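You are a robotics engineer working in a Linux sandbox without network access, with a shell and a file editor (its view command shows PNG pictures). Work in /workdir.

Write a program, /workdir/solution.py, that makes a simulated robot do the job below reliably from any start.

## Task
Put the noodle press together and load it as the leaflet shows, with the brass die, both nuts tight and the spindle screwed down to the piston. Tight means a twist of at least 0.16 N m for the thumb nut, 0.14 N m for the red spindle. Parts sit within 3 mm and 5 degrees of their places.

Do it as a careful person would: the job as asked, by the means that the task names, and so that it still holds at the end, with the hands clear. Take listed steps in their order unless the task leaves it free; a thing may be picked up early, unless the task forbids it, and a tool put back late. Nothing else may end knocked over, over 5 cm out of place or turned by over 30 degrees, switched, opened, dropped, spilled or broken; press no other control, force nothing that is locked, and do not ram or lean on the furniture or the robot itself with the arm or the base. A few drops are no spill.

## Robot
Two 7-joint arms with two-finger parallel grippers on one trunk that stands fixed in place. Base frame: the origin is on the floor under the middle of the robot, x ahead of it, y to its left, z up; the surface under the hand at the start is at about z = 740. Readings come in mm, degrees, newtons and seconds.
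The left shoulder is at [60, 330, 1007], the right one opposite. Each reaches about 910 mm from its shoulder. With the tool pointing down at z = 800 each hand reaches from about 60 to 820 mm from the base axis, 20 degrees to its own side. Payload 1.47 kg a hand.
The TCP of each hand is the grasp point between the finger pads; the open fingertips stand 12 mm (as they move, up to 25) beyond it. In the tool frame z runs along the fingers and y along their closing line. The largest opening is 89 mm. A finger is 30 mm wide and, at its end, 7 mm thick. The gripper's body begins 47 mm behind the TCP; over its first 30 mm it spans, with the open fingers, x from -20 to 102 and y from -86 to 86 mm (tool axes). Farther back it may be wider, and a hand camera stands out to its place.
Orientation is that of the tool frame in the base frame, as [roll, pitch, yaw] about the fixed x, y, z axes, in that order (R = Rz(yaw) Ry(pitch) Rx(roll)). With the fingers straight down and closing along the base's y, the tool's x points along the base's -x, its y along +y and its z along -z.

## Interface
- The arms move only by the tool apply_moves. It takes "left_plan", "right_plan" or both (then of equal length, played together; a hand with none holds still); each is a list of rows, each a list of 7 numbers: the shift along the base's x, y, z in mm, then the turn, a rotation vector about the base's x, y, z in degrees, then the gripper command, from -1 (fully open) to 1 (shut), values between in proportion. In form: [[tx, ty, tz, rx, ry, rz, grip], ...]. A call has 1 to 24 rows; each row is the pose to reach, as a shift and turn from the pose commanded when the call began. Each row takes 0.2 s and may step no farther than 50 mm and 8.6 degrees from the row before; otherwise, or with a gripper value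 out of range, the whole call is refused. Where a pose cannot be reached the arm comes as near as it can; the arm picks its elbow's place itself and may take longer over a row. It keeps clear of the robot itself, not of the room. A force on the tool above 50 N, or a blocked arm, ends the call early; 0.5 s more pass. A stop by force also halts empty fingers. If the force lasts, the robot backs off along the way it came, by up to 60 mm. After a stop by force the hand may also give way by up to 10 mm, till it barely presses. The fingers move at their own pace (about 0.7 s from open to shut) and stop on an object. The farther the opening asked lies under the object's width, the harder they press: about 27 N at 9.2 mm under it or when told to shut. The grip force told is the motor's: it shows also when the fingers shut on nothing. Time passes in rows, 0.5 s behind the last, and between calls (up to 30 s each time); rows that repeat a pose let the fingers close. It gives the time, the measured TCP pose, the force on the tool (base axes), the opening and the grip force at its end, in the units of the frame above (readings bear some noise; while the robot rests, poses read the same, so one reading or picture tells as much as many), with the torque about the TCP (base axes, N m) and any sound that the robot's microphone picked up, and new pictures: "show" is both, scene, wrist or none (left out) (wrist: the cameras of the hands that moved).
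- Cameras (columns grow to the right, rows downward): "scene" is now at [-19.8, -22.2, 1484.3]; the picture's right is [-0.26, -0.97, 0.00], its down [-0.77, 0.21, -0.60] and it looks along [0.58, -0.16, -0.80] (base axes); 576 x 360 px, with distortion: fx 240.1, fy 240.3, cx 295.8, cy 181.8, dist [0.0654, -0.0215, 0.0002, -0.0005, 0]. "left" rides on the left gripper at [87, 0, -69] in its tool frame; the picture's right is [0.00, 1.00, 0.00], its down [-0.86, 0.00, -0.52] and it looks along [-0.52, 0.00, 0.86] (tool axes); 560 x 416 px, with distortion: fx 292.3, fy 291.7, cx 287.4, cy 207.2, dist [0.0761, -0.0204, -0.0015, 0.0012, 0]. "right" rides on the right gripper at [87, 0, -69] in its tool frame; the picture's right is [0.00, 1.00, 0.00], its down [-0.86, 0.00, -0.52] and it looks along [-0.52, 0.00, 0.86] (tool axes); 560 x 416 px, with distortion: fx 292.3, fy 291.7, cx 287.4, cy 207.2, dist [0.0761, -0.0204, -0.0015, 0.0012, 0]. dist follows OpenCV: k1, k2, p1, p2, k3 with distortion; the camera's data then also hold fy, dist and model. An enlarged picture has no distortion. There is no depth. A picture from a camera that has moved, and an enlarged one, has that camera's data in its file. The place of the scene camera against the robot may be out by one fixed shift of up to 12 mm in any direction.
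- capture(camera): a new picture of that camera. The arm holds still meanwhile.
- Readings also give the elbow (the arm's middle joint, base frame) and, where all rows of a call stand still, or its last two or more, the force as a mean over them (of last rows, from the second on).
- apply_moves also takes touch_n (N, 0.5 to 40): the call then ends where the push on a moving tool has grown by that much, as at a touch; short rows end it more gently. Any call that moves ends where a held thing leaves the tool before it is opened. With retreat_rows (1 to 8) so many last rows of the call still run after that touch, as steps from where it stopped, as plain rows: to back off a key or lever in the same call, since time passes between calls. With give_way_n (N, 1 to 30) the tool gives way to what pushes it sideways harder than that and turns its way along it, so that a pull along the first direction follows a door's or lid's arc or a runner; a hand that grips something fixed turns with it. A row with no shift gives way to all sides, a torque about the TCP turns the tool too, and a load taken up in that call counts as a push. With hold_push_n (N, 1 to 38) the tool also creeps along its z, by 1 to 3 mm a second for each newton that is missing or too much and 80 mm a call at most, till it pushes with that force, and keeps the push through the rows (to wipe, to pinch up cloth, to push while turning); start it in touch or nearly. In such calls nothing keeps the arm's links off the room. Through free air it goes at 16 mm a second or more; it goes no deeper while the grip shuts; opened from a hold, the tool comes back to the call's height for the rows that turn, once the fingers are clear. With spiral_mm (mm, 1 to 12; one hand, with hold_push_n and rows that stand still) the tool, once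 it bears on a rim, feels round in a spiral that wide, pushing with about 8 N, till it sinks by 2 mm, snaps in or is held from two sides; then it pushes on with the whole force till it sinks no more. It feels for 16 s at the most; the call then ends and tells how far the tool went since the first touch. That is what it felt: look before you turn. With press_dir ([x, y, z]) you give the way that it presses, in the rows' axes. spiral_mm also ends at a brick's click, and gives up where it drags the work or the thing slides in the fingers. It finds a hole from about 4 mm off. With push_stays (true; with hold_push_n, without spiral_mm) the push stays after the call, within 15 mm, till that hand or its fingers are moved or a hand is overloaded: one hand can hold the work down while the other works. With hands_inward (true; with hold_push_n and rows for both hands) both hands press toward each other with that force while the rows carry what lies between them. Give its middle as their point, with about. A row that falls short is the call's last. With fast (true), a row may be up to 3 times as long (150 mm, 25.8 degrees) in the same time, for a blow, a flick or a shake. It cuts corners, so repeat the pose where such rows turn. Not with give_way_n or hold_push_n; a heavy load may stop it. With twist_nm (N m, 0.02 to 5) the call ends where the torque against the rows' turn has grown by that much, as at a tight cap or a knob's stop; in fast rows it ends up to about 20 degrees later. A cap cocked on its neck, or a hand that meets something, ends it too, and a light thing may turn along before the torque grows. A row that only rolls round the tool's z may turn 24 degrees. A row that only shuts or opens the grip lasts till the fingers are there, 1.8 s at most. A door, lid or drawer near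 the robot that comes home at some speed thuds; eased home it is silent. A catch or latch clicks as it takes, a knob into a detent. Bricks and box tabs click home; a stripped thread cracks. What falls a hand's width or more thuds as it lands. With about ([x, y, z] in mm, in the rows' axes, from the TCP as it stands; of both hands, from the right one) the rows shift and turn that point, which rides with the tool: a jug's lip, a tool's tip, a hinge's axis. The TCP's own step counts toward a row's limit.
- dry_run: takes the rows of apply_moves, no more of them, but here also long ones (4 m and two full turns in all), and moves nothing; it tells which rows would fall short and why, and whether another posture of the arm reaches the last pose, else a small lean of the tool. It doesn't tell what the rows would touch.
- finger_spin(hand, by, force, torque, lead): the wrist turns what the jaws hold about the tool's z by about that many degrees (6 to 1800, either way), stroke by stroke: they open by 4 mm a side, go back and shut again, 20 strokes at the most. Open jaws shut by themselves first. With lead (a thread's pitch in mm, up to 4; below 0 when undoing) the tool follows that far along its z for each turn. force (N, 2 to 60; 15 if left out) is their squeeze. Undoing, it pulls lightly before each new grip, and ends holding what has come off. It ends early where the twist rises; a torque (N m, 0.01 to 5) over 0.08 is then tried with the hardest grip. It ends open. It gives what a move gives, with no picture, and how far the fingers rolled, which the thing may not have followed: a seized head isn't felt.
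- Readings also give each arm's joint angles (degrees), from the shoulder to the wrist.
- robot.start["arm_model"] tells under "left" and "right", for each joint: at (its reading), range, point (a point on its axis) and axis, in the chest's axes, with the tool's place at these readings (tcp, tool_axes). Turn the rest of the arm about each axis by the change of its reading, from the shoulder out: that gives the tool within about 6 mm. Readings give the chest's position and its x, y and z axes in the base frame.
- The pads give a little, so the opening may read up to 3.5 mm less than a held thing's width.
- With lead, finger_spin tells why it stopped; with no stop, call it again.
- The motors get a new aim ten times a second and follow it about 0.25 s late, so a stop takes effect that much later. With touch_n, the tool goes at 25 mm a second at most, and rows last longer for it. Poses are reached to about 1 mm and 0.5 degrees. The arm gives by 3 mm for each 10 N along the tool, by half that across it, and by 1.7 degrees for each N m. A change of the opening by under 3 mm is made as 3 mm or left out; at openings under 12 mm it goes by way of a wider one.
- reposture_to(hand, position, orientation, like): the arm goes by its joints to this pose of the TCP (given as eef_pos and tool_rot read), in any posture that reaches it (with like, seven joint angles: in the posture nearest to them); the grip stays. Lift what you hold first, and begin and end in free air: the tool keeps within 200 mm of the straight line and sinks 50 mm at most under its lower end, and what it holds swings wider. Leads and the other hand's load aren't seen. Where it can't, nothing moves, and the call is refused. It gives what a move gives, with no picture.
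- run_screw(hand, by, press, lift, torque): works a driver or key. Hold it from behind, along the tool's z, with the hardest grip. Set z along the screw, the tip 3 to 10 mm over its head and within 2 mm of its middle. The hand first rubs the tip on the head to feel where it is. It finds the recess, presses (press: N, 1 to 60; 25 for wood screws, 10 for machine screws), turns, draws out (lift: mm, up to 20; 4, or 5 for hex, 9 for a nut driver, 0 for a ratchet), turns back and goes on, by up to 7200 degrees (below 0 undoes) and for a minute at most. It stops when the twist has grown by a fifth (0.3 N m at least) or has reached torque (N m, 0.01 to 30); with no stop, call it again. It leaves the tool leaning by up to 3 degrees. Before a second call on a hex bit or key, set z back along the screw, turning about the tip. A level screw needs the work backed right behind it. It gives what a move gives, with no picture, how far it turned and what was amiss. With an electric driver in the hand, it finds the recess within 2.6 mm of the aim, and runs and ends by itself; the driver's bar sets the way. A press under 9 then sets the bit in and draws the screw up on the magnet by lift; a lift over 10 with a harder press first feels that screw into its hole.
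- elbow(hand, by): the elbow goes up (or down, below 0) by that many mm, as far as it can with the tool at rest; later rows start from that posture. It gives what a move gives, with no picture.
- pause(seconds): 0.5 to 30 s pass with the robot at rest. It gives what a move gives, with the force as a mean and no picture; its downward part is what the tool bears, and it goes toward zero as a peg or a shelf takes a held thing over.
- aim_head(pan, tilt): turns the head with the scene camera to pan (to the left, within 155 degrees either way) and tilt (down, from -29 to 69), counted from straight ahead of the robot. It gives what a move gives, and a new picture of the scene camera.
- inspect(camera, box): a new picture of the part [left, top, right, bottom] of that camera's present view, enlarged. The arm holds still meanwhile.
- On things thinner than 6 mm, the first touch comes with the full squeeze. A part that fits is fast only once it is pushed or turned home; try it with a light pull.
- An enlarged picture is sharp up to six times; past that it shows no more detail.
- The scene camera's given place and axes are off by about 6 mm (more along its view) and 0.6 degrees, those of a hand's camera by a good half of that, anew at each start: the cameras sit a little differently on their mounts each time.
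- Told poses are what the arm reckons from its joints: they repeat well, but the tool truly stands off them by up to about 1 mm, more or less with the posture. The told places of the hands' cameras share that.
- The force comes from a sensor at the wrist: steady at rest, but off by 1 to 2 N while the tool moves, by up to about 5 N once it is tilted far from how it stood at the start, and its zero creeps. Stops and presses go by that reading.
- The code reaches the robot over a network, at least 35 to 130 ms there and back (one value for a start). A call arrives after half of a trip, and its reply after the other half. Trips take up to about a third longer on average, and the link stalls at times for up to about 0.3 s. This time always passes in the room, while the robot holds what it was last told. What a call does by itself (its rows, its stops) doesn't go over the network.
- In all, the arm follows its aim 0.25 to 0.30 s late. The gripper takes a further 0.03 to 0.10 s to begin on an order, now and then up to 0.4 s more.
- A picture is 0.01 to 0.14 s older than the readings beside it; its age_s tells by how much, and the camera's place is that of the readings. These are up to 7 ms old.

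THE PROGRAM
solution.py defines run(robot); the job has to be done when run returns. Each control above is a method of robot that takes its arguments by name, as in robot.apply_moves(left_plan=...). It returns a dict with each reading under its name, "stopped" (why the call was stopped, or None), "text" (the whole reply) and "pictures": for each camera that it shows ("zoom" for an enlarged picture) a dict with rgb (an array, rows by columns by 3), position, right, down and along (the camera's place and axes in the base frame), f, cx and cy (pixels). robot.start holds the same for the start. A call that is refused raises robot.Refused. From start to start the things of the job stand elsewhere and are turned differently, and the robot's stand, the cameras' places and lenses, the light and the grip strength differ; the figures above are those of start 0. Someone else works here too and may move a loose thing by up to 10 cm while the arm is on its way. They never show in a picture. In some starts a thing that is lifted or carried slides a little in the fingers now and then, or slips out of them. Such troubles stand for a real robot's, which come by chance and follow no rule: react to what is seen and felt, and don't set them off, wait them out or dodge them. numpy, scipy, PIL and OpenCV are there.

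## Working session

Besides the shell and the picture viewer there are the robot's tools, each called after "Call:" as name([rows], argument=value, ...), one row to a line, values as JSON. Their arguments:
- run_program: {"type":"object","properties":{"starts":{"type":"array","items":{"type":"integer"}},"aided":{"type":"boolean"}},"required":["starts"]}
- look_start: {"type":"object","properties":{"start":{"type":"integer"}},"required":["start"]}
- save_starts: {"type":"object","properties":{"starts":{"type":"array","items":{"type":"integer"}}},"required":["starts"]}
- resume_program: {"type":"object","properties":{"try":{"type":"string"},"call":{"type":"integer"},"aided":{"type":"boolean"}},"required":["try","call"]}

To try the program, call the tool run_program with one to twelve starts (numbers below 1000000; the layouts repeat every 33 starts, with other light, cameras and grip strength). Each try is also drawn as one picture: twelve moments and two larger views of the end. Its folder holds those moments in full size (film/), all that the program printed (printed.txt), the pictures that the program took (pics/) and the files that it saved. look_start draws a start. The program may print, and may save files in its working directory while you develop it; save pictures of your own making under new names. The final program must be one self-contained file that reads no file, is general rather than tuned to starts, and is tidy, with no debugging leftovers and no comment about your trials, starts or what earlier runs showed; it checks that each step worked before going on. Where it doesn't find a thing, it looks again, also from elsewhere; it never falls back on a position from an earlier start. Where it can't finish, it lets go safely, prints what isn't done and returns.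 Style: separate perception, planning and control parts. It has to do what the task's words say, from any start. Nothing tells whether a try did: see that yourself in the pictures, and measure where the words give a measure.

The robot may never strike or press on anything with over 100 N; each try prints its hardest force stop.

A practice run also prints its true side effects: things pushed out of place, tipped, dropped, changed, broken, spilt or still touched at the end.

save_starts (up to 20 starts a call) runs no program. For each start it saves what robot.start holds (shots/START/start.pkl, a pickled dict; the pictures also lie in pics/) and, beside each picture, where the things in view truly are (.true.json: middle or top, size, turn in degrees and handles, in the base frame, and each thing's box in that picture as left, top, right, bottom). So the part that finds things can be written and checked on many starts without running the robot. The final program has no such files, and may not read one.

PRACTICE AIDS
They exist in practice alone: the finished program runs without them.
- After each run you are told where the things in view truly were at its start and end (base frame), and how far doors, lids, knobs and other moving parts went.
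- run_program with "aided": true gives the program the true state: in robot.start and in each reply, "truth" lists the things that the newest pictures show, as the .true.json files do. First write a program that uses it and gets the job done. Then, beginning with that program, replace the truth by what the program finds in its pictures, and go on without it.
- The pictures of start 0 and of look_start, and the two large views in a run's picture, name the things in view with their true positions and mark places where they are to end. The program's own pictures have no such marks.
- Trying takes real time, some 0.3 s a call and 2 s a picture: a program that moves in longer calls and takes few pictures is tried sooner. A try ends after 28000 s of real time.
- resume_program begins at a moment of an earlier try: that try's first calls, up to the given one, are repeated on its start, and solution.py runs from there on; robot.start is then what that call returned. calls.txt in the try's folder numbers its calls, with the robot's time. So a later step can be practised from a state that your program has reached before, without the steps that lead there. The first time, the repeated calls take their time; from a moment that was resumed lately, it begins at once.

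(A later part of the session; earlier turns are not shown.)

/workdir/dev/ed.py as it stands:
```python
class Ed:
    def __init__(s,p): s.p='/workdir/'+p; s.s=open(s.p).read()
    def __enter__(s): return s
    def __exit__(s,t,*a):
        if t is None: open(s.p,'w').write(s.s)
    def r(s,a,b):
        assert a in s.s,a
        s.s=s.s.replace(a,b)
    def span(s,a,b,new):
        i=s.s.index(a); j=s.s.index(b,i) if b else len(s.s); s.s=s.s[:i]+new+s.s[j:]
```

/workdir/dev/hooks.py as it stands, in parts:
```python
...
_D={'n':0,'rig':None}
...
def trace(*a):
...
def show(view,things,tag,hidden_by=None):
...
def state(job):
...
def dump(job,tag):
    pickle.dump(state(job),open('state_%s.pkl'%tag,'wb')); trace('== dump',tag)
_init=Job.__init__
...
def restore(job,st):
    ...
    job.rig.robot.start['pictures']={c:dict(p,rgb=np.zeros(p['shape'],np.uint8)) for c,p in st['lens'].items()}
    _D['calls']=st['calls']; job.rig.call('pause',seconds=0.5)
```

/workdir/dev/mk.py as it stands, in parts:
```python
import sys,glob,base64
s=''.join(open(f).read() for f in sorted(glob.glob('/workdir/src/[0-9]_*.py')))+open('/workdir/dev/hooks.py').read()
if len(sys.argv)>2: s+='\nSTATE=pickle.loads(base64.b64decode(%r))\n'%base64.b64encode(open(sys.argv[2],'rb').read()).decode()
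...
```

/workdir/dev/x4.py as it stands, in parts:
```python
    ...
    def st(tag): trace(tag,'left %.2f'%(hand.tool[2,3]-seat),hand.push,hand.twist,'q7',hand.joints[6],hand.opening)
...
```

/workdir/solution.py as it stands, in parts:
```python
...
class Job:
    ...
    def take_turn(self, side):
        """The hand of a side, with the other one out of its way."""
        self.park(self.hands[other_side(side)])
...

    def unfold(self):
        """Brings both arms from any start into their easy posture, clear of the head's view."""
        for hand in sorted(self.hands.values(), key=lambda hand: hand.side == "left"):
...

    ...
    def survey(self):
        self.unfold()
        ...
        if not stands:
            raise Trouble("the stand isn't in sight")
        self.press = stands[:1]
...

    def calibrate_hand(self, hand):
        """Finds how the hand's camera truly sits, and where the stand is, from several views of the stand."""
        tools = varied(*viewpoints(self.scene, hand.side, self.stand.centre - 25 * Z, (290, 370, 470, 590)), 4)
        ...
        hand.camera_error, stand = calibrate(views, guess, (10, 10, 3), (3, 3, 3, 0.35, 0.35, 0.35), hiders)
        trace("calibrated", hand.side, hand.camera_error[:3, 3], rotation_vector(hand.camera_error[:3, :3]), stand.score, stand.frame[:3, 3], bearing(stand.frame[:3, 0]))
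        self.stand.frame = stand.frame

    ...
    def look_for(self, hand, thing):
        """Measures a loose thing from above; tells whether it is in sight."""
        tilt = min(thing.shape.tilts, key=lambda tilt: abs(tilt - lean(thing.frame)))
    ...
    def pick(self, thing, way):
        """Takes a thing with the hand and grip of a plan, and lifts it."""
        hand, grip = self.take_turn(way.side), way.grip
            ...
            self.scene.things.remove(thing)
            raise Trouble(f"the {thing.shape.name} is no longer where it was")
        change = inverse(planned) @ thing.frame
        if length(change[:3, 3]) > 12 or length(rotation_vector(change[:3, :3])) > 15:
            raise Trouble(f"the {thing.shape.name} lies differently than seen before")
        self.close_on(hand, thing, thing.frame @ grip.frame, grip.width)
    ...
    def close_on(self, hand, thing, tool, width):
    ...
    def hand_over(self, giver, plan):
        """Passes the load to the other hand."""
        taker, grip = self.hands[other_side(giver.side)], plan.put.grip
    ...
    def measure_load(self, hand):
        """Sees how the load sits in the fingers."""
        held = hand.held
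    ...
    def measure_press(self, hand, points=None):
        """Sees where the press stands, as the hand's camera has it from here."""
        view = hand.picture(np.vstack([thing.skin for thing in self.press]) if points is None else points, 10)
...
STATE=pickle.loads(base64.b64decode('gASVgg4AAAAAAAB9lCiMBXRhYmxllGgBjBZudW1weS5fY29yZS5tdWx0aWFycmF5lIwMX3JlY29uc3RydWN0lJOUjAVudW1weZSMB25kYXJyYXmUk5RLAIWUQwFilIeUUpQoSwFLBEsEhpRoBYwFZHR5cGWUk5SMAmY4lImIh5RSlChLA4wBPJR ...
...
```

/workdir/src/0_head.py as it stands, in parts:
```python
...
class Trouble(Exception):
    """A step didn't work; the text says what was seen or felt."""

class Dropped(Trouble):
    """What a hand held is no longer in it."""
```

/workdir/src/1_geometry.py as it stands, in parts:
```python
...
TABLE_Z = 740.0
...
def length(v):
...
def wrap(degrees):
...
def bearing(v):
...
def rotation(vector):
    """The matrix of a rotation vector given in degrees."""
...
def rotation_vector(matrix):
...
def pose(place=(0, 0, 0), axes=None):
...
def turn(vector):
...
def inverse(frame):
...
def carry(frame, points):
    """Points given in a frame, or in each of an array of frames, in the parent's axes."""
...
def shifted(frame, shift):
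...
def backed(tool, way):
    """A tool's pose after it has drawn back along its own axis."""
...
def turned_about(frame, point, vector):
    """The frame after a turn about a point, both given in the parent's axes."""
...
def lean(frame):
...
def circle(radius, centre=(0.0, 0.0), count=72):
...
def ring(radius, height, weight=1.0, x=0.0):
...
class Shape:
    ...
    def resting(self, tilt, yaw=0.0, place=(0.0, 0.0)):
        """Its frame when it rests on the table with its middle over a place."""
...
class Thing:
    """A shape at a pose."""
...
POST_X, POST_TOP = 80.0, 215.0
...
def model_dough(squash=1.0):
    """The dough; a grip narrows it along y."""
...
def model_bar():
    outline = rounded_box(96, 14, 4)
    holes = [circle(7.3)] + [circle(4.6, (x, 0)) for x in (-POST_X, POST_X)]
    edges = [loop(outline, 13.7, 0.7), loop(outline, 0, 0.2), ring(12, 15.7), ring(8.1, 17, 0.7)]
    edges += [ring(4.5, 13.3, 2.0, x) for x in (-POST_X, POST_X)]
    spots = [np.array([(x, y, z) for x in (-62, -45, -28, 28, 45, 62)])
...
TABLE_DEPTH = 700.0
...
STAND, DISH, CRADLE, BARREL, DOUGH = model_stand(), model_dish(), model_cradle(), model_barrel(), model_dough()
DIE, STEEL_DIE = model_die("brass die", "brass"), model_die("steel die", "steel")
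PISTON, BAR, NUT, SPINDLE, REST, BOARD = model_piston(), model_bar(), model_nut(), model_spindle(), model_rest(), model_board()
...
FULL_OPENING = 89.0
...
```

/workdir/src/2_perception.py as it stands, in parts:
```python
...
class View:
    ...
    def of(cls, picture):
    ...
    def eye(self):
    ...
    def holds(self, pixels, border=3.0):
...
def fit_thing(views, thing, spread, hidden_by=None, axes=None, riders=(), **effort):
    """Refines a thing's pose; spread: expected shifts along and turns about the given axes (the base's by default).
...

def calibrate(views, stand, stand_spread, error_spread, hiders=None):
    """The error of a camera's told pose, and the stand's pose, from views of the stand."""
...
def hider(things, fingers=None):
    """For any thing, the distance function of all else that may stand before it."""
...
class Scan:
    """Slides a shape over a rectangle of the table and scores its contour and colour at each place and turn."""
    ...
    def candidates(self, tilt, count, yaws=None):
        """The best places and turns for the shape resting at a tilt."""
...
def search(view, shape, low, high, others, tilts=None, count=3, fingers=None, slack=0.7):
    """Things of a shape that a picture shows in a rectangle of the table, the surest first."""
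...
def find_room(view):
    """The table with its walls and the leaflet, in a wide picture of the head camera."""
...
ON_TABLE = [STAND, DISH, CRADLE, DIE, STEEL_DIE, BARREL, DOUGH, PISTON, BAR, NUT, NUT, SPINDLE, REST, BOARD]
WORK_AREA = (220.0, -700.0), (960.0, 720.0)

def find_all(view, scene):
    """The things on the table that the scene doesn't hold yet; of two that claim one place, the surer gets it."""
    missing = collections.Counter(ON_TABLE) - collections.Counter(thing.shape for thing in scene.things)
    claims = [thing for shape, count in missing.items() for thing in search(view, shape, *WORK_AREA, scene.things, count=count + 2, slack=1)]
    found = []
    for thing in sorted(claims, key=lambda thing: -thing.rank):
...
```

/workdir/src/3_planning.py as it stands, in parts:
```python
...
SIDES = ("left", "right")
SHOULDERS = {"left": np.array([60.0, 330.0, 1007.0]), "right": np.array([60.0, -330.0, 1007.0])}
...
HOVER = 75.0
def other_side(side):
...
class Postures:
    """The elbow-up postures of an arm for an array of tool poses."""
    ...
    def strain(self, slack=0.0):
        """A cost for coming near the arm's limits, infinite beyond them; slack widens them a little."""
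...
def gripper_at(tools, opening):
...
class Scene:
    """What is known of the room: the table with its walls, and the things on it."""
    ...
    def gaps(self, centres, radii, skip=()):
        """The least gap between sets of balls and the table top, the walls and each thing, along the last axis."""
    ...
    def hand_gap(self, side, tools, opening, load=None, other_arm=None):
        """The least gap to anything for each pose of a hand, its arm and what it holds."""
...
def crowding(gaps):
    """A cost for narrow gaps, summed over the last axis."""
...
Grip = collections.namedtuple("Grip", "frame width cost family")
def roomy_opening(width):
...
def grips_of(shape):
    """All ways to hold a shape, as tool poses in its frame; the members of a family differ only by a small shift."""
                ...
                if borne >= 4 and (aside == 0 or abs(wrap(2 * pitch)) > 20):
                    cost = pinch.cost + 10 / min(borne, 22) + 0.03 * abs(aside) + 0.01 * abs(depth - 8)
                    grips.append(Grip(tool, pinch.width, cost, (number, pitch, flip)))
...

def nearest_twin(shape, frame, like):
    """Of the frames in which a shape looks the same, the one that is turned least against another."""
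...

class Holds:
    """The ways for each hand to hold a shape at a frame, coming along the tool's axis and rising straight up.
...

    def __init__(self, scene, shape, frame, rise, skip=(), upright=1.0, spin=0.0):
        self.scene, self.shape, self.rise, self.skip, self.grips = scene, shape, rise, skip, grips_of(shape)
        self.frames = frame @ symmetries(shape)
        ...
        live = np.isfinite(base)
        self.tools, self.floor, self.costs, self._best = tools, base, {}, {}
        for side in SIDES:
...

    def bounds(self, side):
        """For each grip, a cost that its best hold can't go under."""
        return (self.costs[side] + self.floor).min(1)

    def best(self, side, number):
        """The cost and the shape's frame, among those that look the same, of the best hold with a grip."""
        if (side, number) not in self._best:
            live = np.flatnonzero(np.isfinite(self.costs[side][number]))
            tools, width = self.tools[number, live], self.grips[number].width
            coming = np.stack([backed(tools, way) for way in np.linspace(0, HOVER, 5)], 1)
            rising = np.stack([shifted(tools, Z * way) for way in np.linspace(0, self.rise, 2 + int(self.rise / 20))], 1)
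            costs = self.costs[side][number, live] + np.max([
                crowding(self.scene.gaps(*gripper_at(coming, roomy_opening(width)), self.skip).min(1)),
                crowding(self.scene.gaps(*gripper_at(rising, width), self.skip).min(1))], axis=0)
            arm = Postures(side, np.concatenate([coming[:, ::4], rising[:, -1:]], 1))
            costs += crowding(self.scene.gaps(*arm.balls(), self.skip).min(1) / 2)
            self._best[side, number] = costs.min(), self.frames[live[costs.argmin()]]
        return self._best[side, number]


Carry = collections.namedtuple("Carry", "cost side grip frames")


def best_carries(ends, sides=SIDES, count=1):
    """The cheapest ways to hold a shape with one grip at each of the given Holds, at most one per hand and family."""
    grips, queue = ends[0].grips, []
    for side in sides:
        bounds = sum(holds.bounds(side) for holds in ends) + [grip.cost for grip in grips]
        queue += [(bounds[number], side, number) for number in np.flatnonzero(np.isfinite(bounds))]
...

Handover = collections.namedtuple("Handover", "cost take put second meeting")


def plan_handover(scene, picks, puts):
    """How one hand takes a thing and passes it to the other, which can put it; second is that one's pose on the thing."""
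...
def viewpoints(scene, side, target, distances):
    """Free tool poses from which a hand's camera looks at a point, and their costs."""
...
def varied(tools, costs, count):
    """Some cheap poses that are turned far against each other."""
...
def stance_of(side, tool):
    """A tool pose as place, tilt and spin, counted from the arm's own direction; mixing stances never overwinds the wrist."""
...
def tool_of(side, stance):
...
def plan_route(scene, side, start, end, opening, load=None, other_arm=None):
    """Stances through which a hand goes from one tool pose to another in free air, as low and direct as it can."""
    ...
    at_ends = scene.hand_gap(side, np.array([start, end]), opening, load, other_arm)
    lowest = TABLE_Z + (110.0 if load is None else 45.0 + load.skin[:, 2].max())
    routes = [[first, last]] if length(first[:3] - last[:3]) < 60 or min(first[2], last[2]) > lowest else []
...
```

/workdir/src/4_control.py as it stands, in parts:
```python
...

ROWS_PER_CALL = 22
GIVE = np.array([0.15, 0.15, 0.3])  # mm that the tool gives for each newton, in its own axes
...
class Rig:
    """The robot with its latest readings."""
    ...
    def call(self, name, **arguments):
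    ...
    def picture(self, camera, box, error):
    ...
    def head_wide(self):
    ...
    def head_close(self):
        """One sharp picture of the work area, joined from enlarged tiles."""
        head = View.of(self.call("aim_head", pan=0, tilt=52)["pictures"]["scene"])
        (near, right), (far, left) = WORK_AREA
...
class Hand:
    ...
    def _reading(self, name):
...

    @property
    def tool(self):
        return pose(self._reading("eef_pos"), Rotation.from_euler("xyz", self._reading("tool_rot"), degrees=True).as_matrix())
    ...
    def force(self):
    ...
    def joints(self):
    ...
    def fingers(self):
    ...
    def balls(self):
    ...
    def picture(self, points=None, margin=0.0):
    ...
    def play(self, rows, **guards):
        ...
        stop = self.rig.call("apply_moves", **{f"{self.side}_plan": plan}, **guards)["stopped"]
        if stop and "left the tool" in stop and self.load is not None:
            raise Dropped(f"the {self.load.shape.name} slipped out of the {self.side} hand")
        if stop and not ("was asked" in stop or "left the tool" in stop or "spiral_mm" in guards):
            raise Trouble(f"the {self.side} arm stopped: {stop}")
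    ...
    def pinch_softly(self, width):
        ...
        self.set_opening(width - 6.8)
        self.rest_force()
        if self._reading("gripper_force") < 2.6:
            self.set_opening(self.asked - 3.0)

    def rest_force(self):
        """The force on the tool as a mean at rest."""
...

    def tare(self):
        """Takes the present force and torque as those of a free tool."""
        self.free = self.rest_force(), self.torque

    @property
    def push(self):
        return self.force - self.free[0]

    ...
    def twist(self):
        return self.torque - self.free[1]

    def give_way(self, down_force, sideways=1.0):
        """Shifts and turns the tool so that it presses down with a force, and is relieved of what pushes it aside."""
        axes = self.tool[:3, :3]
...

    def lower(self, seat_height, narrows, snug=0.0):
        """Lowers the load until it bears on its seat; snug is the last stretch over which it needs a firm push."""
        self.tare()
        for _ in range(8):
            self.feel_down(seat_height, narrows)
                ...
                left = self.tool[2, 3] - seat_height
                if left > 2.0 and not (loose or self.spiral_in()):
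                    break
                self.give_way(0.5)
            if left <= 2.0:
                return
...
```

View /tmp/a.png

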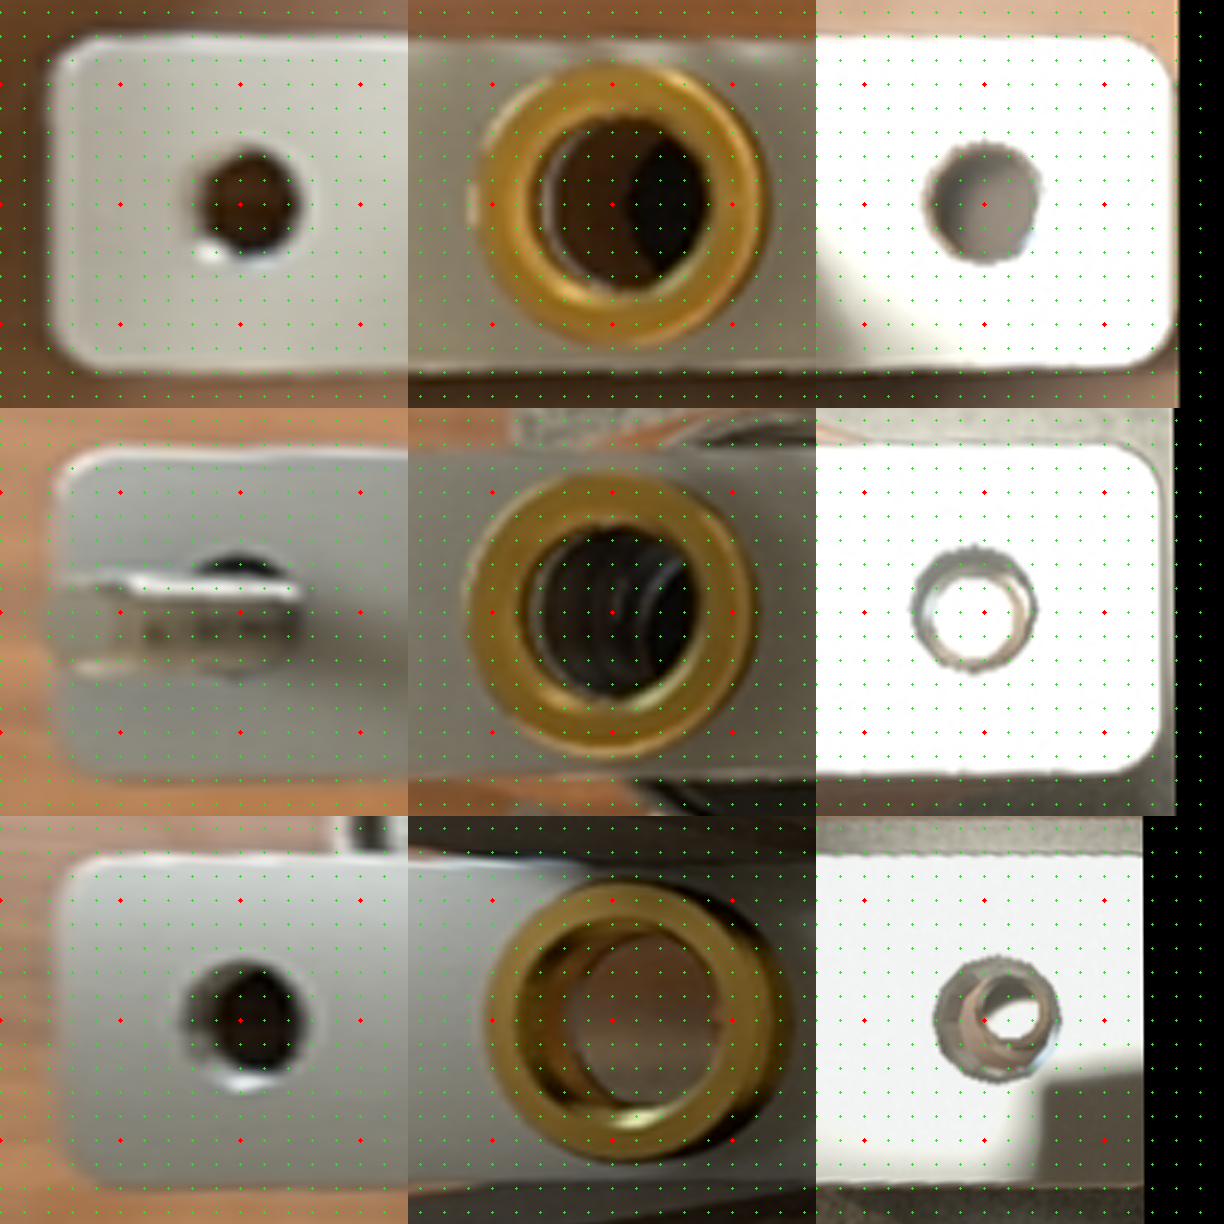

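```bash
cd /workdir && python3 - <<'E'
import sys; sys.path.insert(0,'dev')
from ed import Ed
with Ed('src/1_geometry.py') as e:
    e.r("ring(12, 15.7), ring(8.1, 17, 0.7)]\n    edges += [ring(4.5, 13.3, 2.0, x) for x in (-POST_X, POST_X)]",
        "ring(11.9, 16.3), ring(8.1, 17, 0.6), ring(7.2, 16.2, 0.4)]\n    edges += [ring(radius, z, 1.5, x) for radius, z in ((4.5, 13.2), (5.3, 14)) for x in (-POST_X, POST_X)]")
    e.r("holes = [circle(7.3)] + [circle(4.6, (x, 0)) for x in (-POST_X, POST_X)]","holes = [circle(7.3)] + [circle(4.8, (x, 0)) for x in (-POST_X, POST_X)]")
with Ed('src/3_planning.py') as e:
    e.r("10 / min(borne, 22)","16 / min(borne, 22)")
    e.r("""    def __init__(self, scene, shape, frame, rise, skip=(), upright=1.0, spin=0.0):
        self.scene, self.shape, self.rise, self.skip, self.grips = scene, shape, rise, skip, grips_of(shape)""",
"""    def __init__(self, scene, shape, frame, rise, skip=(), grips=None, upright=1.0, spin=0.0):
        self.scene, self.shape, self.rise, self.skip, self.grips = scene, shape, rise, skip, grips or grips_of(shape)""")
    e.r("self.tools, self.floor, self.costs, self._best = tools, base, {}, {}","self.tools, self.floor, self.costs, self._exact = tools, base, {}, {}")
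    e.span("    def bounds(self, side):","Carry = coll",'''    def bounds(self, side):
        """For each grip and frame, a cost that the hold can't go under."""
        return self.costs[side] + self.floor

    def exact(self, side, number):
        """The costs of the holds with one grip, for each of the frames in which the shape looks the same."""
        if (side, number) not in self._exact:
            costs = self._exact[side, number] = self.costs[side][number].copy()
            live = np.isfinite(costs)
            if live.any():
                tools, width = self.tools[number, live], self.grips[number].width
                coming = np.stack([backed(tools, way) for way in np.linspace(0, HOVER, 5)], 1)
                rising = np.stack([shifted(tools, Z * way) for way in np.linspace(0, self.rise, 2 + int(self.rise / 20))], 1)
                arm = Postures(side, np.concatenate([coming[:, ::4], rising[:, -1:]], 1))
                costs[live] += crowding(self.scene.gaps(*arm.balls(), self.skip).min(1) / 2) + np.maximum(
                    crowding(self.scene.gaps(*gripper_at(coming, roomy_opening(width)), self.skip).min(1)),
                    crowding(self.scene.gaps(*gripper_at(rising, width), self.skip).min(1)))
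        return self._exact[side, number]

    def best(self, side, number):
        costs = self.exact(side, number)
        return costs.min(), self.frames[costs.argmin()]


''')
    e.r("sum(holds.bounds(side) for holds in ends)","sum(holds.bounds(side).min(1) for holds in ends)")
    e.r("Handover = collections",'''def free_spots(scene, shape, tilt, skip, count):
    """Frames in which a shape can be laid on the table, with room around it and within easy reach."""
    places = np.array(list(itertools.product(range(320, 720, 30), range(-400, 600, 30))), float)
    yaws = shape.yaws(tilt, 45)
    frames = np.array([shape.resting(tilt, yaw, place) for place in places for yaw in yaws])
    skin = carry(frames, shape.skin[::3])
    room = scene.gaps(skin, 35.0, skip)[:, 1:].min(1) + 35.0
    room[carry(inverse(scene.table.frame), skin)[..., 0].min(1) < 50 - TABLE_DEPTH / 2] = 0
    reach = np.max([np.linalg.norm(skin.mean(1) - SHOULDERS[side], axis=1) for side in SIDES], axis=0)
    merits, spots = np.where(room > 18, room - reach / 8, -np.inf), []
    while len(spots) < count and np.isfinite(merits.max()):
        best = merits.argmax()
        spots.append(frames[best])
        apart = np.linalg.norm(skin - skin[best], axis=-1).max(1)
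        merits[apart < 110] = -np.inf
    return spots


Relay = collections.namedtuple("Relay", "cost take")


def plan_relay(scene, picks, puts):
    """How a thing is first taken to a spot on the table, from where a hand can put it."""
    relays = []
    for spot in free_spots(scene, picks.shape, picks.shape.tilts[0], picks.skip, 5):
        there = Holds(scene, picks.shape, spot, picks.rise, picks.skip)
        for take, onward in zip(best_carries([picks, there]), best_carries([there, puts])):
            relays.append(Relay(take.cost + onward.cost, take))
    return min(relays, key=lambda relay: relay.cost, default=None)


Strokes = collections.namedtuple("Strokes", "cost side grip frame angle")


def plan_strokes(holds):
    """The hand, grip, first frame and angle of the strokes that turn a thing clockwise on its thread."""
    angles = np.arange(0, 181, 360 // len(holds.frames))

    def stroke_costs(costs):
        worst = np.maximum.accumulate(np.stack([np.roll(costs, count, -1) for count in range(len(angles))], -1), -1)
        return worst[..., 1:] + 400 / angles[1:]
    queue = [(bound + grip.cost, side, number) for side in SIDES
             for number, (grip, bound) in enumerate(zip(holds.grips, stroke_costs(holds.bounds(side)).min((1, 2)))) if grip.family[0] == 0]
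    best = Strokes(np.inf, *[None] * 4)
    for bound, side, number in sorted(queue)[:80]:
        if bound < best.cost:
            costs = stroke_costs(holds.exact(side, number)) + holds.grips[number].cost
            first, count = np.unravel_index(costs.argmin(), costs.shape)
            if costs.min() < best.cost:
                best = Strokes(costs.min(), side, holds.grips[number], holds.frames[first], angles[count + 1])
    if best.side is None:
        raise Trouble(f"no hand can turn the {holds.shape.name}")
    return best


def free_turn(scene, side, tool, centre, opening):
    """How far a hand can turn clockwise about an upright axis."""
    tools = np.array([turned_about(tool, centre, Z * -angle) for angle in range(10, 181, 10)])
    free = np.isfinite(Postures(side, tools).strain()) & (scene.hand_gap(side, tools, opening) > 2.0)
    return 10.0 * np.cumprod(free).sum()


Handover = collections''')
    e.r("TABLE_Z + (110.0 if load is None else 45.0 + load.skin[:, 2].max())","TABLE_Z + (115.0 if load is None else 82.0 + max(load.skin[:, 2].max(), 25.0))")
with Ed('src/4_control.py') as e:
    e.r("ROWS_PER_CALL = 22","ROWS_PER_CALL = 24")
    e.r('''        if stop and "left the tool" in stop and self.load is not None:
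            raise Dropped(f"the {self.load.shape.name} slipped out of the {self.side} hand")
''','''        if stop and "left the tool" in stop and self.load is not None:
            raise Trouble(f"the {self.load.shape.name} slipped in the {self.side} hand")
''')
    e.r("""        self.free = self.rest_force(), self.torque
""","""        self.rest()
        self.free = np.array([self._reading("ft_force"), self._reading("torque")]) @ self.tool[:3, :3]
""")
    e.r("self.force - self.free[0]",'self._reading("ft_force") - self.tool[:3, :3] @ self.free[0]')
    e.r("self.torque - self.free[1]",'self._reading("torque") - self.tool[:3, :3] @ self.free[1]')
    e.span("    @property\n    def force(self):","    @property\n    def opening","")
    e.span("    def rest_force(self):","    def tare",'''    def rest(self):
        self.set_opening(self.asked)

    def is_holding(self):
        self.rest()
        return self.opening > 3.5 and self._reading("gripper_force") > 1.2

    # --- feeling ---

''')
    e.r("        self.rest_force()\n","        self.rest()\n")
    e.r('''"""Shifts and turns the tool so that it presses down with a force, and is relieved of what pushes it aside."""''','''"""Shifts and turns the tool so that it presses down with a force, and is relieved of what pushes it aside."""''')
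    e.r("""    def lower(self, seat_height, narrows, snug=0.0):
        \"\"\"Lowers the load until it bears on its seat; snug is the last stretch over which it needs a firm push.\"\"\"
""","""    def lower(self, seat_height, narrows, snug=0.0):
        \"\"\"Lowers the load until it bears on its seat; snug is the last stretch over which it needs a firm push.\"\"\"
        near_enough = 2.0 if snug else min(4.5, 0.55 * min(narrows))
""")
    e.r("if left > 2.0 and not","if left > near_enough and not")
    e.r("if left <= 2.0:","if left <= near_enough:")
    e.s+='''
    # --- screwing ---

    def twist_about(self, centre):
        """The torque with which the load resists a clockwise turn about an upright axis."""
        return self.twist[2] + np.cross(self.tool[:3, 3] - centre, self.push)[2] / 1000

    def turn_down(self, centre, angle, pitch, **guards):
        """Turns clockwise about an upright axis and follows a thread; gives the angle turned."""
        start = self.tool
        self.follow([shifted(turned_about(start, centre, Z * -part), Z * -pitch * part / 360)
                     for part in np.linspace(0, angle, 1 + math.ceil(angle / 8))[1:]], rest=0 if guards else 1, **guards)
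        return (-rotation_vector(self.tool[:3, :3] @ start[:3, :3].T)[2] + 90) % 360 - 90

    def stroke(self, centre, angle, thread):
        """One stroke on a thread; gives the angle turned and, if it has come tight, the torque."""
        turned = 0.0
        while turned < angle - 4:
            turned += max(self.turn_down(centre, angle - turned, thread.pitch, twist_nm=0.6 * thread.torque), 1.0)
            self.rest()
            trace("   stroke", round(turned), "z", self.tool[2, 3], self.push, "twist", self.twist_about(centre))
            while turned < angle + 12 and (self.twist_about(centre) > 0.3 * thread.torque or turned < angle - 4):
                if self.twist_about(centre) >= thread.torque:
                    return turned, self.twist_about(centre)
                self.turn_down(centre, 2.0, thread.pitch)
                turned += 2.0
                trace("   creep", round(turned), self.push, "twist", self.twist_about(centre))
                if self.twist_about(centre) < 0.25 * thread.torque:
                    break
        return turned, None

    def screw(self, centre, angle, thread, travel):
        """Screws the gripped part down stroke by stroke, about that far, until it is tight; gives the torque reached."""
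        start, centre, sunk = self.tool, centre.copy(), 0.0
        wide = roomy_opening(self.opening)
        while sunk < travel + 4.0:
            before = self.tool
            self.give_way(1.5)
            start = shifted(start, (self.tool - before)[:3, 3] * (1, 1, 0))
            turned, torque = self.stroke(centre, angle, thread)
            sunk += thread.pitch * turned / 360
            lever = np.eye(3) - rotation(Z * -turned)
            centre += lever.T @ self.push * GIVE[0] / (lever[0] @ lever[0] + 0.5)
            self.give_way(0.0)
            self.set_opening(wide)
            if torque:
                return torque
            grip = shifted(start, Z * -min(sunk, travel))
            self.follow([turned_about(grip, centre, Z * -part) for part in np.linspace(turned, 0, 1 + math.ceil(turned / 8))[1:]], rest=1)
            self.tare()
            self.set_opening(0.0)
        raise Trouble("the thread turns without coming tight")
'''
with Ed('src/0_head.py') as e:
    e.span('\n\n\nclass Dropped',None,'\n')
E
cat > src/5_job.py <<'E'


# ======================================================================================
# The job
# ======================================================================================

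PARKED = {"left": (430, 400, 1230, 0, 0, 0), "right": (430, -300, 1230, 0, 0, 0)}
LIFT = 40.0

# A step of the leaflet: the part, what it sits on and where, how far above that it is set down, the heights above
# that at which it enters something, the last stretch over which it is a snug fit, and its thread.
Step = collections.namedtuple("Step", "shape base place fall narrows snug thread", defaults=(0.0, None))
Thread = collections.namedtuple("Thread", "pitch torque")
STEPS = [
    Step(DISH, STAND, (0, 0, 24.5), 0, (4,)),
    Step(CRADLE, STAND, (0, 0, 76), 0, (139, 112)),
    Step(DIE, CRADLE, (0, 0, 8), 0, (8,)),
    Step(BARREL, DIE, (0, 0, 12.7), 0, (7,)),
    Step(DOUGH, BARREL, (0, 0, 0), 32, (38,)),
    Step(PISTON, BARREL, (0, 0, 53), 0, (17,), snug=13),
    Step(BAR, STAND, (0, 0, 188), 0, (27,)),
    Step(NUT, STAND, (POST_X, 0, 202), 9, (4,), thread=Thread(1.5, 0.27)),
    Step(NUT, STAND, (-POST_X, 0, 202), 9, (4,), thread=Thread(1.5, 0.27)),
    Step(SPINDLE, BAR, (0, 0, -4), 17, (4,), thread=Thread(4.0, 0.24)),
]


class Job:
    def __init__(self, robot):
        self.rig = Rig(robot)
        self.hands = self.rig.hands
        self.scene, self.press, self.started = None, [], None
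        self.failed_puts = 0

    @property
    def stand(self):
        return self.press[0]

    def others(self, thing):
        return [other for other in self.scene.things if other is not thing]

    # --- getting about ---

    def go(self, hand, tool, opening=None):
        if opening is not None:
            hand.asked = opening
        width = hand.opening if hand.load is not None else max(hand.opening, hand.asked)
        other = self.hands[other_side(hand.side)]
        hand.travel(plan_route(self.scene, hand.side, hand.tool, tool, width, hand.load, other.balls))

    def park(self, *hands):
        for hand in hands:
            parked = tool_of(hand.side, PARKED[hand.side])
            if hand.misses(parked, 20, 10):
                self.go(hand, parked)

    def take_turn(self, side):
        """The hand of a side, with the other one out of its way."""
        self.park(self.hands[other_side(side)])
        return self.hands[side]

    def unfold(self):
        """Brings both arms from any start into their easy posture, clear of the head's view."""
        for hand in sorted(self.hands.values(), key=lambda hand: hand.side == "left"):
            here = stance_of(hand.side, hand.tool)
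            wound = hand.joints[6] * (1 if hand.side == "left" else -1)
            here[5] += 360 * round((wound - here[5]) / 360)
            above = np.array([here[0], max(here[1], PARKED["right"][1]), max(here[2], 1130), *here[3:]])
            hand.travel([here, above, np.array(PARKED[hand.side], float)])

    # --- getting to know the room ---

    def survey(self):
        self.unfold()
        self.rig.call("aim_head", pan=0, tilt=52)
        wide = self.rig.head_wide()
        self.scene = Scene(*find_room(wide))
        stands = search(wide, STAND, *WORK_AREA, self.scene.things, slack=6)
        if not stands:
            raise Trouble("the stand isn't in sight")
        self.press = stands[:1]
        self.stand.frame[2, 3] = TABLE_Z
        self.scene.things.append(self.stand)
        for side in sorted(SIDES, key=lambda side: -length(self.stand.centre - SHOULDERS[side])):
            self.calibrate_hand(self.take_turn(side))
        self.park(*self.hands.values())
        close = self.rig.head_close()
        self.rig.head_error, stand = calibrate([close], self.stand, (0.5, 0.5, 0.1), (9, 9, 9, 0.4, 0.4, 0.4))
        trace("head", self.rig.head_error[:3, 3], rotation_vector(self.rig.head_error[:3, :3]), stand.score)
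        close.camera, wide.camera = close.camera @ self.rig.head_error, wide.camera @ self.rig.head_error
        table, leaflets = find_room(wide)
        self.scene = Scene(table, leaflets + self.press)
        self.scene.things += find_missing(close, self.scene, WORK_AREA)
        show(close, self.scene.things, "head")

    def calibrate_hand(self, hand):
        """Finds how the hand's camera truly sits, and where the stand is, from several views of the stand."""
        tools = varied(*viewpoints(self.scene, hand.side, self.stand.centre - 25 * Z, (290, 370, 470, 590)), 4)
        views, hiders = [], []
        for tool in sorted(tools, key=lambda tool: -stance_of(hand.side, tool)[5]):
            self.go(hand, tool, FULL_OPENING)
            views.append(hand.picture(self.stand.skin, 25))
            hiders.append(hand.fingers)
        place = self.stand.centre[:2]
        guess = Scan(views[-1], STAND, place - 130, place + 130).candidates(0, 1)[0]
        hand.camera_error, stand = calibrate(views, guess, (10, 10, 3), (3, 3, 3, 0.35, 0.35, 0.35), hiders)
        trace("calibrated", hand.side, hand.camera_error[:3, 3], rotation_vector(hand.camera_error[:3, :3]), stand.score, stand.frame[:3, 3], bearing(stand.frame[:3, 0]))
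        self.stand.frame = stand.frame

    def loose(self, shape):
        return [thing for thing in self.scene.of(shape) if thing not in self.press]

    def find(self, shape):
        """Makes sure that a loose thing of a shape is known; looks with the head if it isn't."""
        if not self.loose(shape):
            self.park(*self.hands.values())
            close = self.rig.head_close()
            self.scene.things += find_missing(close, self.scene, WORK_AREA, any_tilt=True)
            show(close, self.scene.things, "head")
        if not self.loose(shape):
            raise Trouble(f"the {shape.name} isn't in sight")

    # --- taking ---

    def look_for(self, hand, thing):
        """Measures a loose thing from above; tells whether it is in sight."""
        tilt = min(thing.shape.tilts, key=lambda tilt: abs(tilt - lean(thing.frame)))
        for points, reach in ((thing.skin, 20), (None, 130)):
            view, place = hand.picture(points, reach), thing.centre[:2]
            found = search(view, thing.shape, place - reach, place + reach, self.others(thing), [tilt], 1 if reach < 50 else 3, hand.fingers)
            trace("look", thing.shape.name, [(t.centre - thing.centre, round(t.score, 2), round(t.rank, 2), round(t.colour, 2), round(lean(t.frame), 1)) for t in found])
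            show(view, found[:1], "look")
            if found:
                thing.frame = nearest_twin(thing.shape, found[0].frame, thing.frame)
                return True
        return False

    def pick(self, thing, way):
        """Takes a thing with the hand and grip of a plan, and lifts it."""
        hand, grip = self.take_turn(way.side), way.grip
        planned = thing.frame = way.frames[0]
        self.go(hand, backed(thing.frame @ grip.frame, HOVER), roomy_opening(grip.width))
        if not self.look_for(hand, thing):
            self.scene.things.remove(thing)
            raise Trouble(f"the {thing.shape.name} is no longer where it was")
        if thing.shape is SPINDLE:
            thing.frame = rolled_like(thing.frame, planned)
        change = inverse(planned) @ thing.frame
        if length(change[:3, 3]) > 12 or length(rotation_vector(change[:3, :3])) > 15:
            raise Trouble(f"the {thing.shape.name} lies differently than seen before")
        hand.close_on(thing.shape, thing.frame @ grip.frame, grip.width)
        hand.load, self.failed_puts = Thing(thing.shape, inverse(hand.tool) @ thing.frame), 0
        self.scene.things.remove(thing)
        hand.straight(shifted(hand.tool, Z * LIFT), 10, rest=1)
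        self.measure_load(hand)
        return hand

    def measure_load(self, hand):
        """Sees how the load sits in the fingers."""
        held = hand.held
        if held.shape is DOUGH:
            held.shape = model_dough(hand.opening / 39.4)
        view = hand.picture(held.skin, 10)
        seen = fit_held(view, held, hand.tool, hand.fingers)
        show(view, [seen], "load", hand.fingers)
        trace("load", hand.tool[:3, :3].T @ (seen.centre - held.centre), hand.tool[:3, :3].T @ rotation_vector(seen.frame[:3, :3] @ held.frame[:3, :3].T), round(seen.score, 2))
        if seen.score < 0.35:
            raise Trouble(f"the {held.shape.name} isn't seen in the {hand.side} hand")
        hand.load.frame = inverse(hand.tool) @ seen.frame

    def present_holds(self, hand, frame, rise, **wishes):
        """The holds at a frame with the grip that a hand has on its load."""
        return Holds(self.scene, hand.load.shape, frame, rise, grips=[Grip(inverse(hand.load.frame), hand.opening, 0, None)], **wishes)

    def lay_down(self, hand, spot=None):
        """Sets the load on the table, at a given frame or wherever that is easiest."""
        shape = hand.load.shape
        ways = [self.present_holds(hand, frame, LIFT).best(hand.side, 0) for frame in
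                ([spot] if spot is not None else [each for tilt in shape.tilts for each in free_spots(self.scene, shape, tilt, (), 6)])]
        cost, frame = min(ways, key=lambda way: way[0], default=(np.inf, None))
        if not np.isfinite(cost):
            raise Trouble(f"there is no place to lay the {shape.name} down")
        self.go(hand, shifted(frame, Z * LIFT) @ inverse(hand.load.frame))
        self.measure_load(hand)
        tool = frame @ inverse(hand.load.frame)
        hand.straight(shifted(tool, Z * 15))
        hand.feel_down(tool[2, 3])
        self.scene.things.append(Thing(shape, frame))
        hand.let_go()

    def hand_over(self, giver, plan):
        """Passes the load to the other hand."""
        taker, grip = self.hands[other_side(giver.side)], plan.put.grip
        self.go(giver, plan.meeting @ inverse(giver.load.frame))
        self.measure_load(giver)
        self.go(taker, backed(giver.held.frame @ plan.second, HOVER), roomy_opening(grip.width))
        view = taker.picture(giver.held.skin, 12)
        seen = fit_thing([view], giver.held, (1.5, 1.5, 1.5, 1, 1, 1), hider([], giver.fingers))
        show(view, [seen], "handover")
        trace("handover", seen.centre - giver.held.centre, seen.score)
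        seen.frame = seen.frame @ plan.second @ inverse(grip.frame)
        taker.close_on(seen.shape, seen.frame @ grip.frame, grip.width)
        taker.load = Thing(seen.shape, inverse(taker.tool) @ seen.frame)
        giver.let_go()
        self.park(giver)
        self.measure_load(taker)
        return taker

    def fetch(self, step):
        """Gets a step's part into a hand that can put it."""
        for hand in self.hands.values():
            if hand.load is not None:
                self.measure_load(hand)
                if self.failed_puts < 2:
                    return hand
                self.lay_down(hand)
        self.find(step.shape)
        for _ in range(3):
            thing = min(self.loose(step.shape), key=lambda thing: length(thing.centre - self.seat_of(step)[:3, 3]))
            picks = Holds(self.scene, thing.shape, thing.frame, LIFT, [thing])
            puts = Holds(self.scene, thing.shape, self.seat_of(step, step.fall), self.rise_for(step), [thing], **self.wishes_for(step))
            plans = [(way.cost, way) for way in best_carries([picks, puts])]
            if not plans or plans[0][0] > 14:
                plans += [(plan.cost + 2, plan) for plan in (plan_relay(self.scene, picks, puts),) if plan]
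            if not plans or min(cost for cost, _ in plans) > 30:
                plans += [(plan.cost + 10, plan) for plan in (plan_handover(self.scene, picks, puts),) if plan]
            trace("plans", step.shape.name, [(type(p).__name__, round(c, 1), getattr(p, "take", p).side, getattr(p, "take", p).grip.family) for c, p in plans])
            if not plans:
                break
            plan = min(plans, key=lambda pair: pair[0])[1]
            if isinstance(plan, Carry):
                return self.pick(thing, plan)
            hand = self.pick(thing, plan.take)
            if isinstance(plan, Handover):
                return self.hand_over(hand, plan)
            self.lay_down(hand, plan.take.frames[1])
        raise Trouble(f"no hand can bring the {step.shape.name} to its place")

    # --- putting ---

    def seat_of(self, step, above=0.0):
        base = next(thing for thing in self.press if thing.shape is step.base)
        return pose(carry(base.frame, step.place) + Z * above, self.stand.frame[:3, :3])

    @staticmethod
    def rise_for(step):
        return max(step.narrows) + 15.0

    @staticmethod
    def wishes_for(step):
        return {"upright": 3.0 if step.shape is NUT else 1.0, "spin": 90.0} if step.thread else {}

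    def measure_press(self, hand, riders=()):
        """Sees where the press stands, as the hand's camera has it from here."""
        parts = self.press + list(riders)
        view = hand.picture(np.vstack([thing.skin for thing in parts]), 10)
        for thing in parts[::-1]:
            thing.frame = shifted(thing.frame, Z * (TABLE_Z - self.stand.frame[2, 3]))
        hidden_by = hider(parts + ([hand.held] if hand.load else []), hand.fingers)
        seen = fit_thing([view], self.stand, (2, 2, 0.7, 0, 0, 0.5), hidden_by, riders=parts[1:])
        trace("press", seen.frame[:3, 3] - self.stand.frame[:3, 3], wrap(bearing(seen.frame[:3, 0]) - bearing(self.stand.frame[:3, 0])), round(seen.score, 2))
        motion = seen.frame @ inverse(self.stand.frame)
        for thing in parts:
            thing.frame = motion @ thing.frame
        show(view, parts, "press", hidden_by)
        return view

    def put(self, hand, step):
        """Sets the load into its place in the press, or onto its thread, and lets go."""
        rise = self.rise_for(step)
        cost, goal = self.present_holds(hand, self.seat_of(step, step.fall), rise, **self.wishes_for(step)).best(hand.side, 0)
        if not np.isfinite(cost):
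            self.failed_puts = 2
            raise Trouble(f"the {step.shape.name} can't be put as it sits in the fingers")

        def aim(above):
            return nearest_twin(step.shape, self.seat_of(step, step.fall + above), goal) @ inverse(hand.load.frame)
        aside = 0.0 if step.shape.period != 180 else step.shape.skin[:, 1].max() + 12
        towards_arm = goal[:3, 1] * np.sign(goal[:3, 1] @ (SHOULDERS[hand.side] - goal[:3, 3]))
        self.go(hand, shifted(aim(rise), aside * towards_arm))
        self.measure_load(hand)
        self.measure_press(hand)
        self.failed_puts += 1
        hand.straight(aim(rise - 3))
        hand.straight(aim(rise - 7))
        hand.lower(aim(0)[2, 3], step.narrows, step.snug)
        thing = Thing(step.shape, self.seat_of(step))
        if step.thread:
            hand.start_thread(hand.held.centre, free_turn(self.scene, hand.side, hand.tool, hand.held.centre, hand.opening), step.thread)
            thing.frame = hand.held.frame
        hand.let_go()
        self.scene.things.append(thing)
        return thing

    def tighten(self, thing, step):
        """Screws a part that sits on its thread down until it is tight."""
        travel = thing.frame[2, 3] - self.seat_of(step)[2, 3]
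        plan = plan_strokes(Holds(self.scene, step.shape, nearest_twin(NUT, self.seat_of(step), thing.frame), max(travel, 1), [thing]))
        trace("strokes", plan.side, plan.grip.family, plan.angle, round(plan.cost, 1), "travel", travel)
        hand, thing.frame = self.take_turn(plan.side), shifted(plan.frame, Z * travel)
        self.go(hand, backed(thing.frame @ plan.grip.frame, HOVER), roomy_opening(plan.grip.width))
        self.measure_press(hand, [thing])
        view = hand.picture(thing.skin, 15)
        seen = fit_thing([view], thing, (1.5, 1.5, 3, 0, 0, 10 if step.shape.period else 0), hider(self.press, hand.fingers))
        trace("on thread", seen.centre - thing.centre, seen.score)
        show(view, [seen], "thread")
        thing.frame = seen.frame
        hand.close_on(step.shape, thing.frame @ plan.grip.frame, plan.grip.width)
        torque = hand.screw(thing.centre, plan.angle, step.thread, thing.frame[2, 3] - self.seat_of(step)[2, 3])
        print(f"the {step.shape.name} is tight at {torque:.2f} N m")
        hand.let_go()
        thing.frame = self.seat_of(step)
        return hand

    def confirm(self, hand, thing, step):
        """Checks by sight that a part sits in its place."""
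        self.measure_press(hand, [thing])
        view = hand.picture(thing.skin, 15)
        hidden_by = hider(self.press, hand.fingers)
        seen = max((fit_thing([view], Thing(thing.shape, thing.frame @ turn(Z * yaw)), (2, 2, 2.5, 2, 2, 10 if yaws[1:] else 1), hidden_by)
                    for yaws in [(0, 20, 40) if thing.shape is SPINDLE else (0,)] for yaw in yaws), key=lambda each: each.score)
        miss = seen.centre - thing.centre
        trace("placed", step.shape.name, self.stand.frame[:3, :3].T @ miss, lean(seen.frame), seen.score)
        show(view, [seen], "placed", hidden_by)
        thing.frame = shifted(thing.frame, miss * (0.5, 0.5, 0))
        self.press.append(thing)

    def install(self, step):
        hand = self.fetch(step)
        thing = self.put(hand, step)
        if step.thread:
            hand = self.tighten(thing, step)
        self.confirm(hand, thing, step)

    def recover(self):
        """After a setback: finds out what the hands still hold, and draws them back."""
        for hand in self.hands.values():
            if hand.load is not None and not hand.is_holding():
                trace("lost", hand.load.shape.name, "at", hand.held.centre)
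                hand.load = None

    def complete(self):
        setbacks = 0
        while len(self.press) <= len(STEPS):
            dump(self, len(self.press) - 1)
            try:
                self.install(STEPS[len(self.press) - 1])
            except Trouble as trouble:
                trace("TROUBLE", trouble)
                setbacks += 1
                if setbacks > 5:
                    raise
                self.recover()


def run(robot):
    job = Job(robot)
    job.survey()
    job.complete()
E
python3 - <<'E'
import sys; sys.path.insert(0,'/workdir/dev')
from ed import Ed
with Ed('src/4_control.py') as e:
    e.r("    # --- feeling ---\n",'''    def close_on(self, shape, tool, width):
        """Comes along the tool's axis to a pose and grips a thing of some width there."""
        self.straight(backed(tool, HOVER - 15))
        if self.straight(tool, 5, touch_n=5.0) and self.misses(tool, 3, 3):
            self.straight(backed(tool, HOVER))
            raise Trouble(f"the fingers met something on their way to the {shape.name}")
        self.straight(tool)
        self.tare()
        if shape is DOUGH:
            self.pinch_softly(width)
        else:
            self.set_opening(0.0)
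        trace("closed", shape.name, self.opening, self._reading("gripper_force"), "push", self.push)
        if abs(self.opening - width) > (11.0 if shape is DOUGH else 6.0):
            self.set_opening(roomy_opening(width))
            self.straight(backed(tool, HOVER))
            raise Trouble(f"the fingers didn't close on the {shape.name}")

    def let_go(self):
        """Opens the fingers, if they grip, and draws back along the tool's axis."""
        soft, self.load = self.load is not None and self.load.shape is DOUGH, None
        if self.asked < self.opening - 1 or soft:
            self.set_opening(roomy_opening(self.opening + 6 * soft))
        self.straight(backed(self.tool, HOVER), 15, rest=1)

    # --- feeling ---
''')
    e.r("    def stroke(self, centre",'''    def start_thread(self, centre, angle, thread):
        """Gives a load that sits on its thread a first turn under a light push."""
        self.give_way(4.0)
        self.play([[0, 0, 2.5, 0, 0, 0, 0]] * 2); trace("   pull", self.push); self.give_way(4.0); self.give_way(4.0)
        for part in np.diff(np.linspace(0, angle, 1 + math.ceil(angle / 45))):
            self.turn_down(centre, part, thread.pitch, twist_nm=thread.torque)
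            trace("   first turn", round(part), self.tool[2, 3], self.push, self.twist_about(centre))
            self.give_way(4.0)
        self.give_way(0.0)

    def stroke(self, centre''')
with Ed('src/2_perception.py') as e:
    e.r("def find_all(view, scene):","def find_missing(view, scene, area, any_tilt=False):")
    e.r("    claims = [thing for shape, count in missing.items() for thing in search(view, shape, *WORK_AREA, scene.things, count=count + 2, slack=1)]",
"""    claims = [thing for shape, count in missing.items()
              for thing in search(view, shape, *area, scene.things, shape.tilts if any_tilt else None, count + 2, slack=1)]""")
    e.r("def calibrate(views",'''def fit_held(view, held, tool, fingers):
    """Refines the pose of a thing between the pads, where it may have slid, or swung about their closing line."""
    axes, hidden_by = tool[:3, :3], hider([], fingers)
    rolls = (0, 15, 30, 45) if held.shape is SPINDLE else (0,)

    def best_of(frames):
        fits = [fit_thing([view], Thing(held.shape, frame @ turn(Z * roll)), (2.5, 0.8, 3, 1.2, 4, 1.2), hidden_by, axes, reach=9.0)
                for frame in frames for roll in rolls]
        return max(fits, key=lambda thing: thing.score)
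    seen = best_of([held.frame])
    if seen.score < 0.5:
        pivot = carry(tool, Z * 17.0)
        far = best_of([turned_about(shifted(held.frame, Z * -sunk), pivot, axes[:, 1] * angle)
                       for sunk in (0, 8) for angle in range(-48, 49, 12)])
        seen = far if far.score > seen.score + 0.08 else seen
    return seen


def calibrate(views''')
with Ed('src/3_planning.py') as e:
    e.r("class Holds:",'''def rolled_like(frame, like):
    """A frame turned about its own z so that it differs least from another."""
    across = frame[:3, :3].T @ like[:3, :3]
    return frame @ turn(Z * math.degrees(math.atan2(across[1, 0] - across[0, 1], across[0, 0] + across[1, 1])))


def nearest_twin(shape, frame, like):
    """Of the frames in which a shape looks the same, the one that is turned least against another."""
    if not shape.period:
        return rolled_like(frame, like)
    yaw = bearing(frame[:3, :3].T @ rolled_like(frame, like)[:3, 0])
    return frame @ turn(Z * shape.period * round(yaw / shape.period))


class Holds:''')
    i=e.s.index("def nearest_twin"); j=e.s.index("def rolled_like"); e.s=e.s[:i]+e.s[j:]
with Ed('src/5_job.py') as e:
    e.r("nearest_twin(NUT, self.seat_of(step), thing.frame)","rolled_like(self.seat_of(step), thing.frame)")
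with Ed('dev/hooks.py') as e:
    e.r("pickle.dump(state(job),open('state_%s.pkl'%tag,'wb')); trace('== dump',tag)","pickle.dump(state(job),open('state_c%d.pkl'%_D.get('calls',0),'wb')); trace('== step',tag)")
    e.r("_D['calls']=st['calls']; job","_D['calls']=st['calls']; job")
E
cat > dev/x3.py <<'E'
def run(robot):
    job=Job(robot); restore(job,STATE)
    try: job.complete()
    except Trouble as t: trace('GAVE UP',t)
    except Exception: traceback.print_exc()
E
cat > dev/x1.py <<'E'
def run(robot):
    job=Job(robot)
    try:
        job.survey()
        trace('missing',[s.name for s in (collections.Counter(ON_TABLE)-collections.Counter(t.shape for t in job.scene.things))])
        job.complete()
    except Trouble as t: trace('GAVE UP',t)
    except Exception: traceback.print_exc()
E
python3 dev/mk.py dev/x3.py runs/019_start2/state_7.pkl
```

```text
(no output)
```

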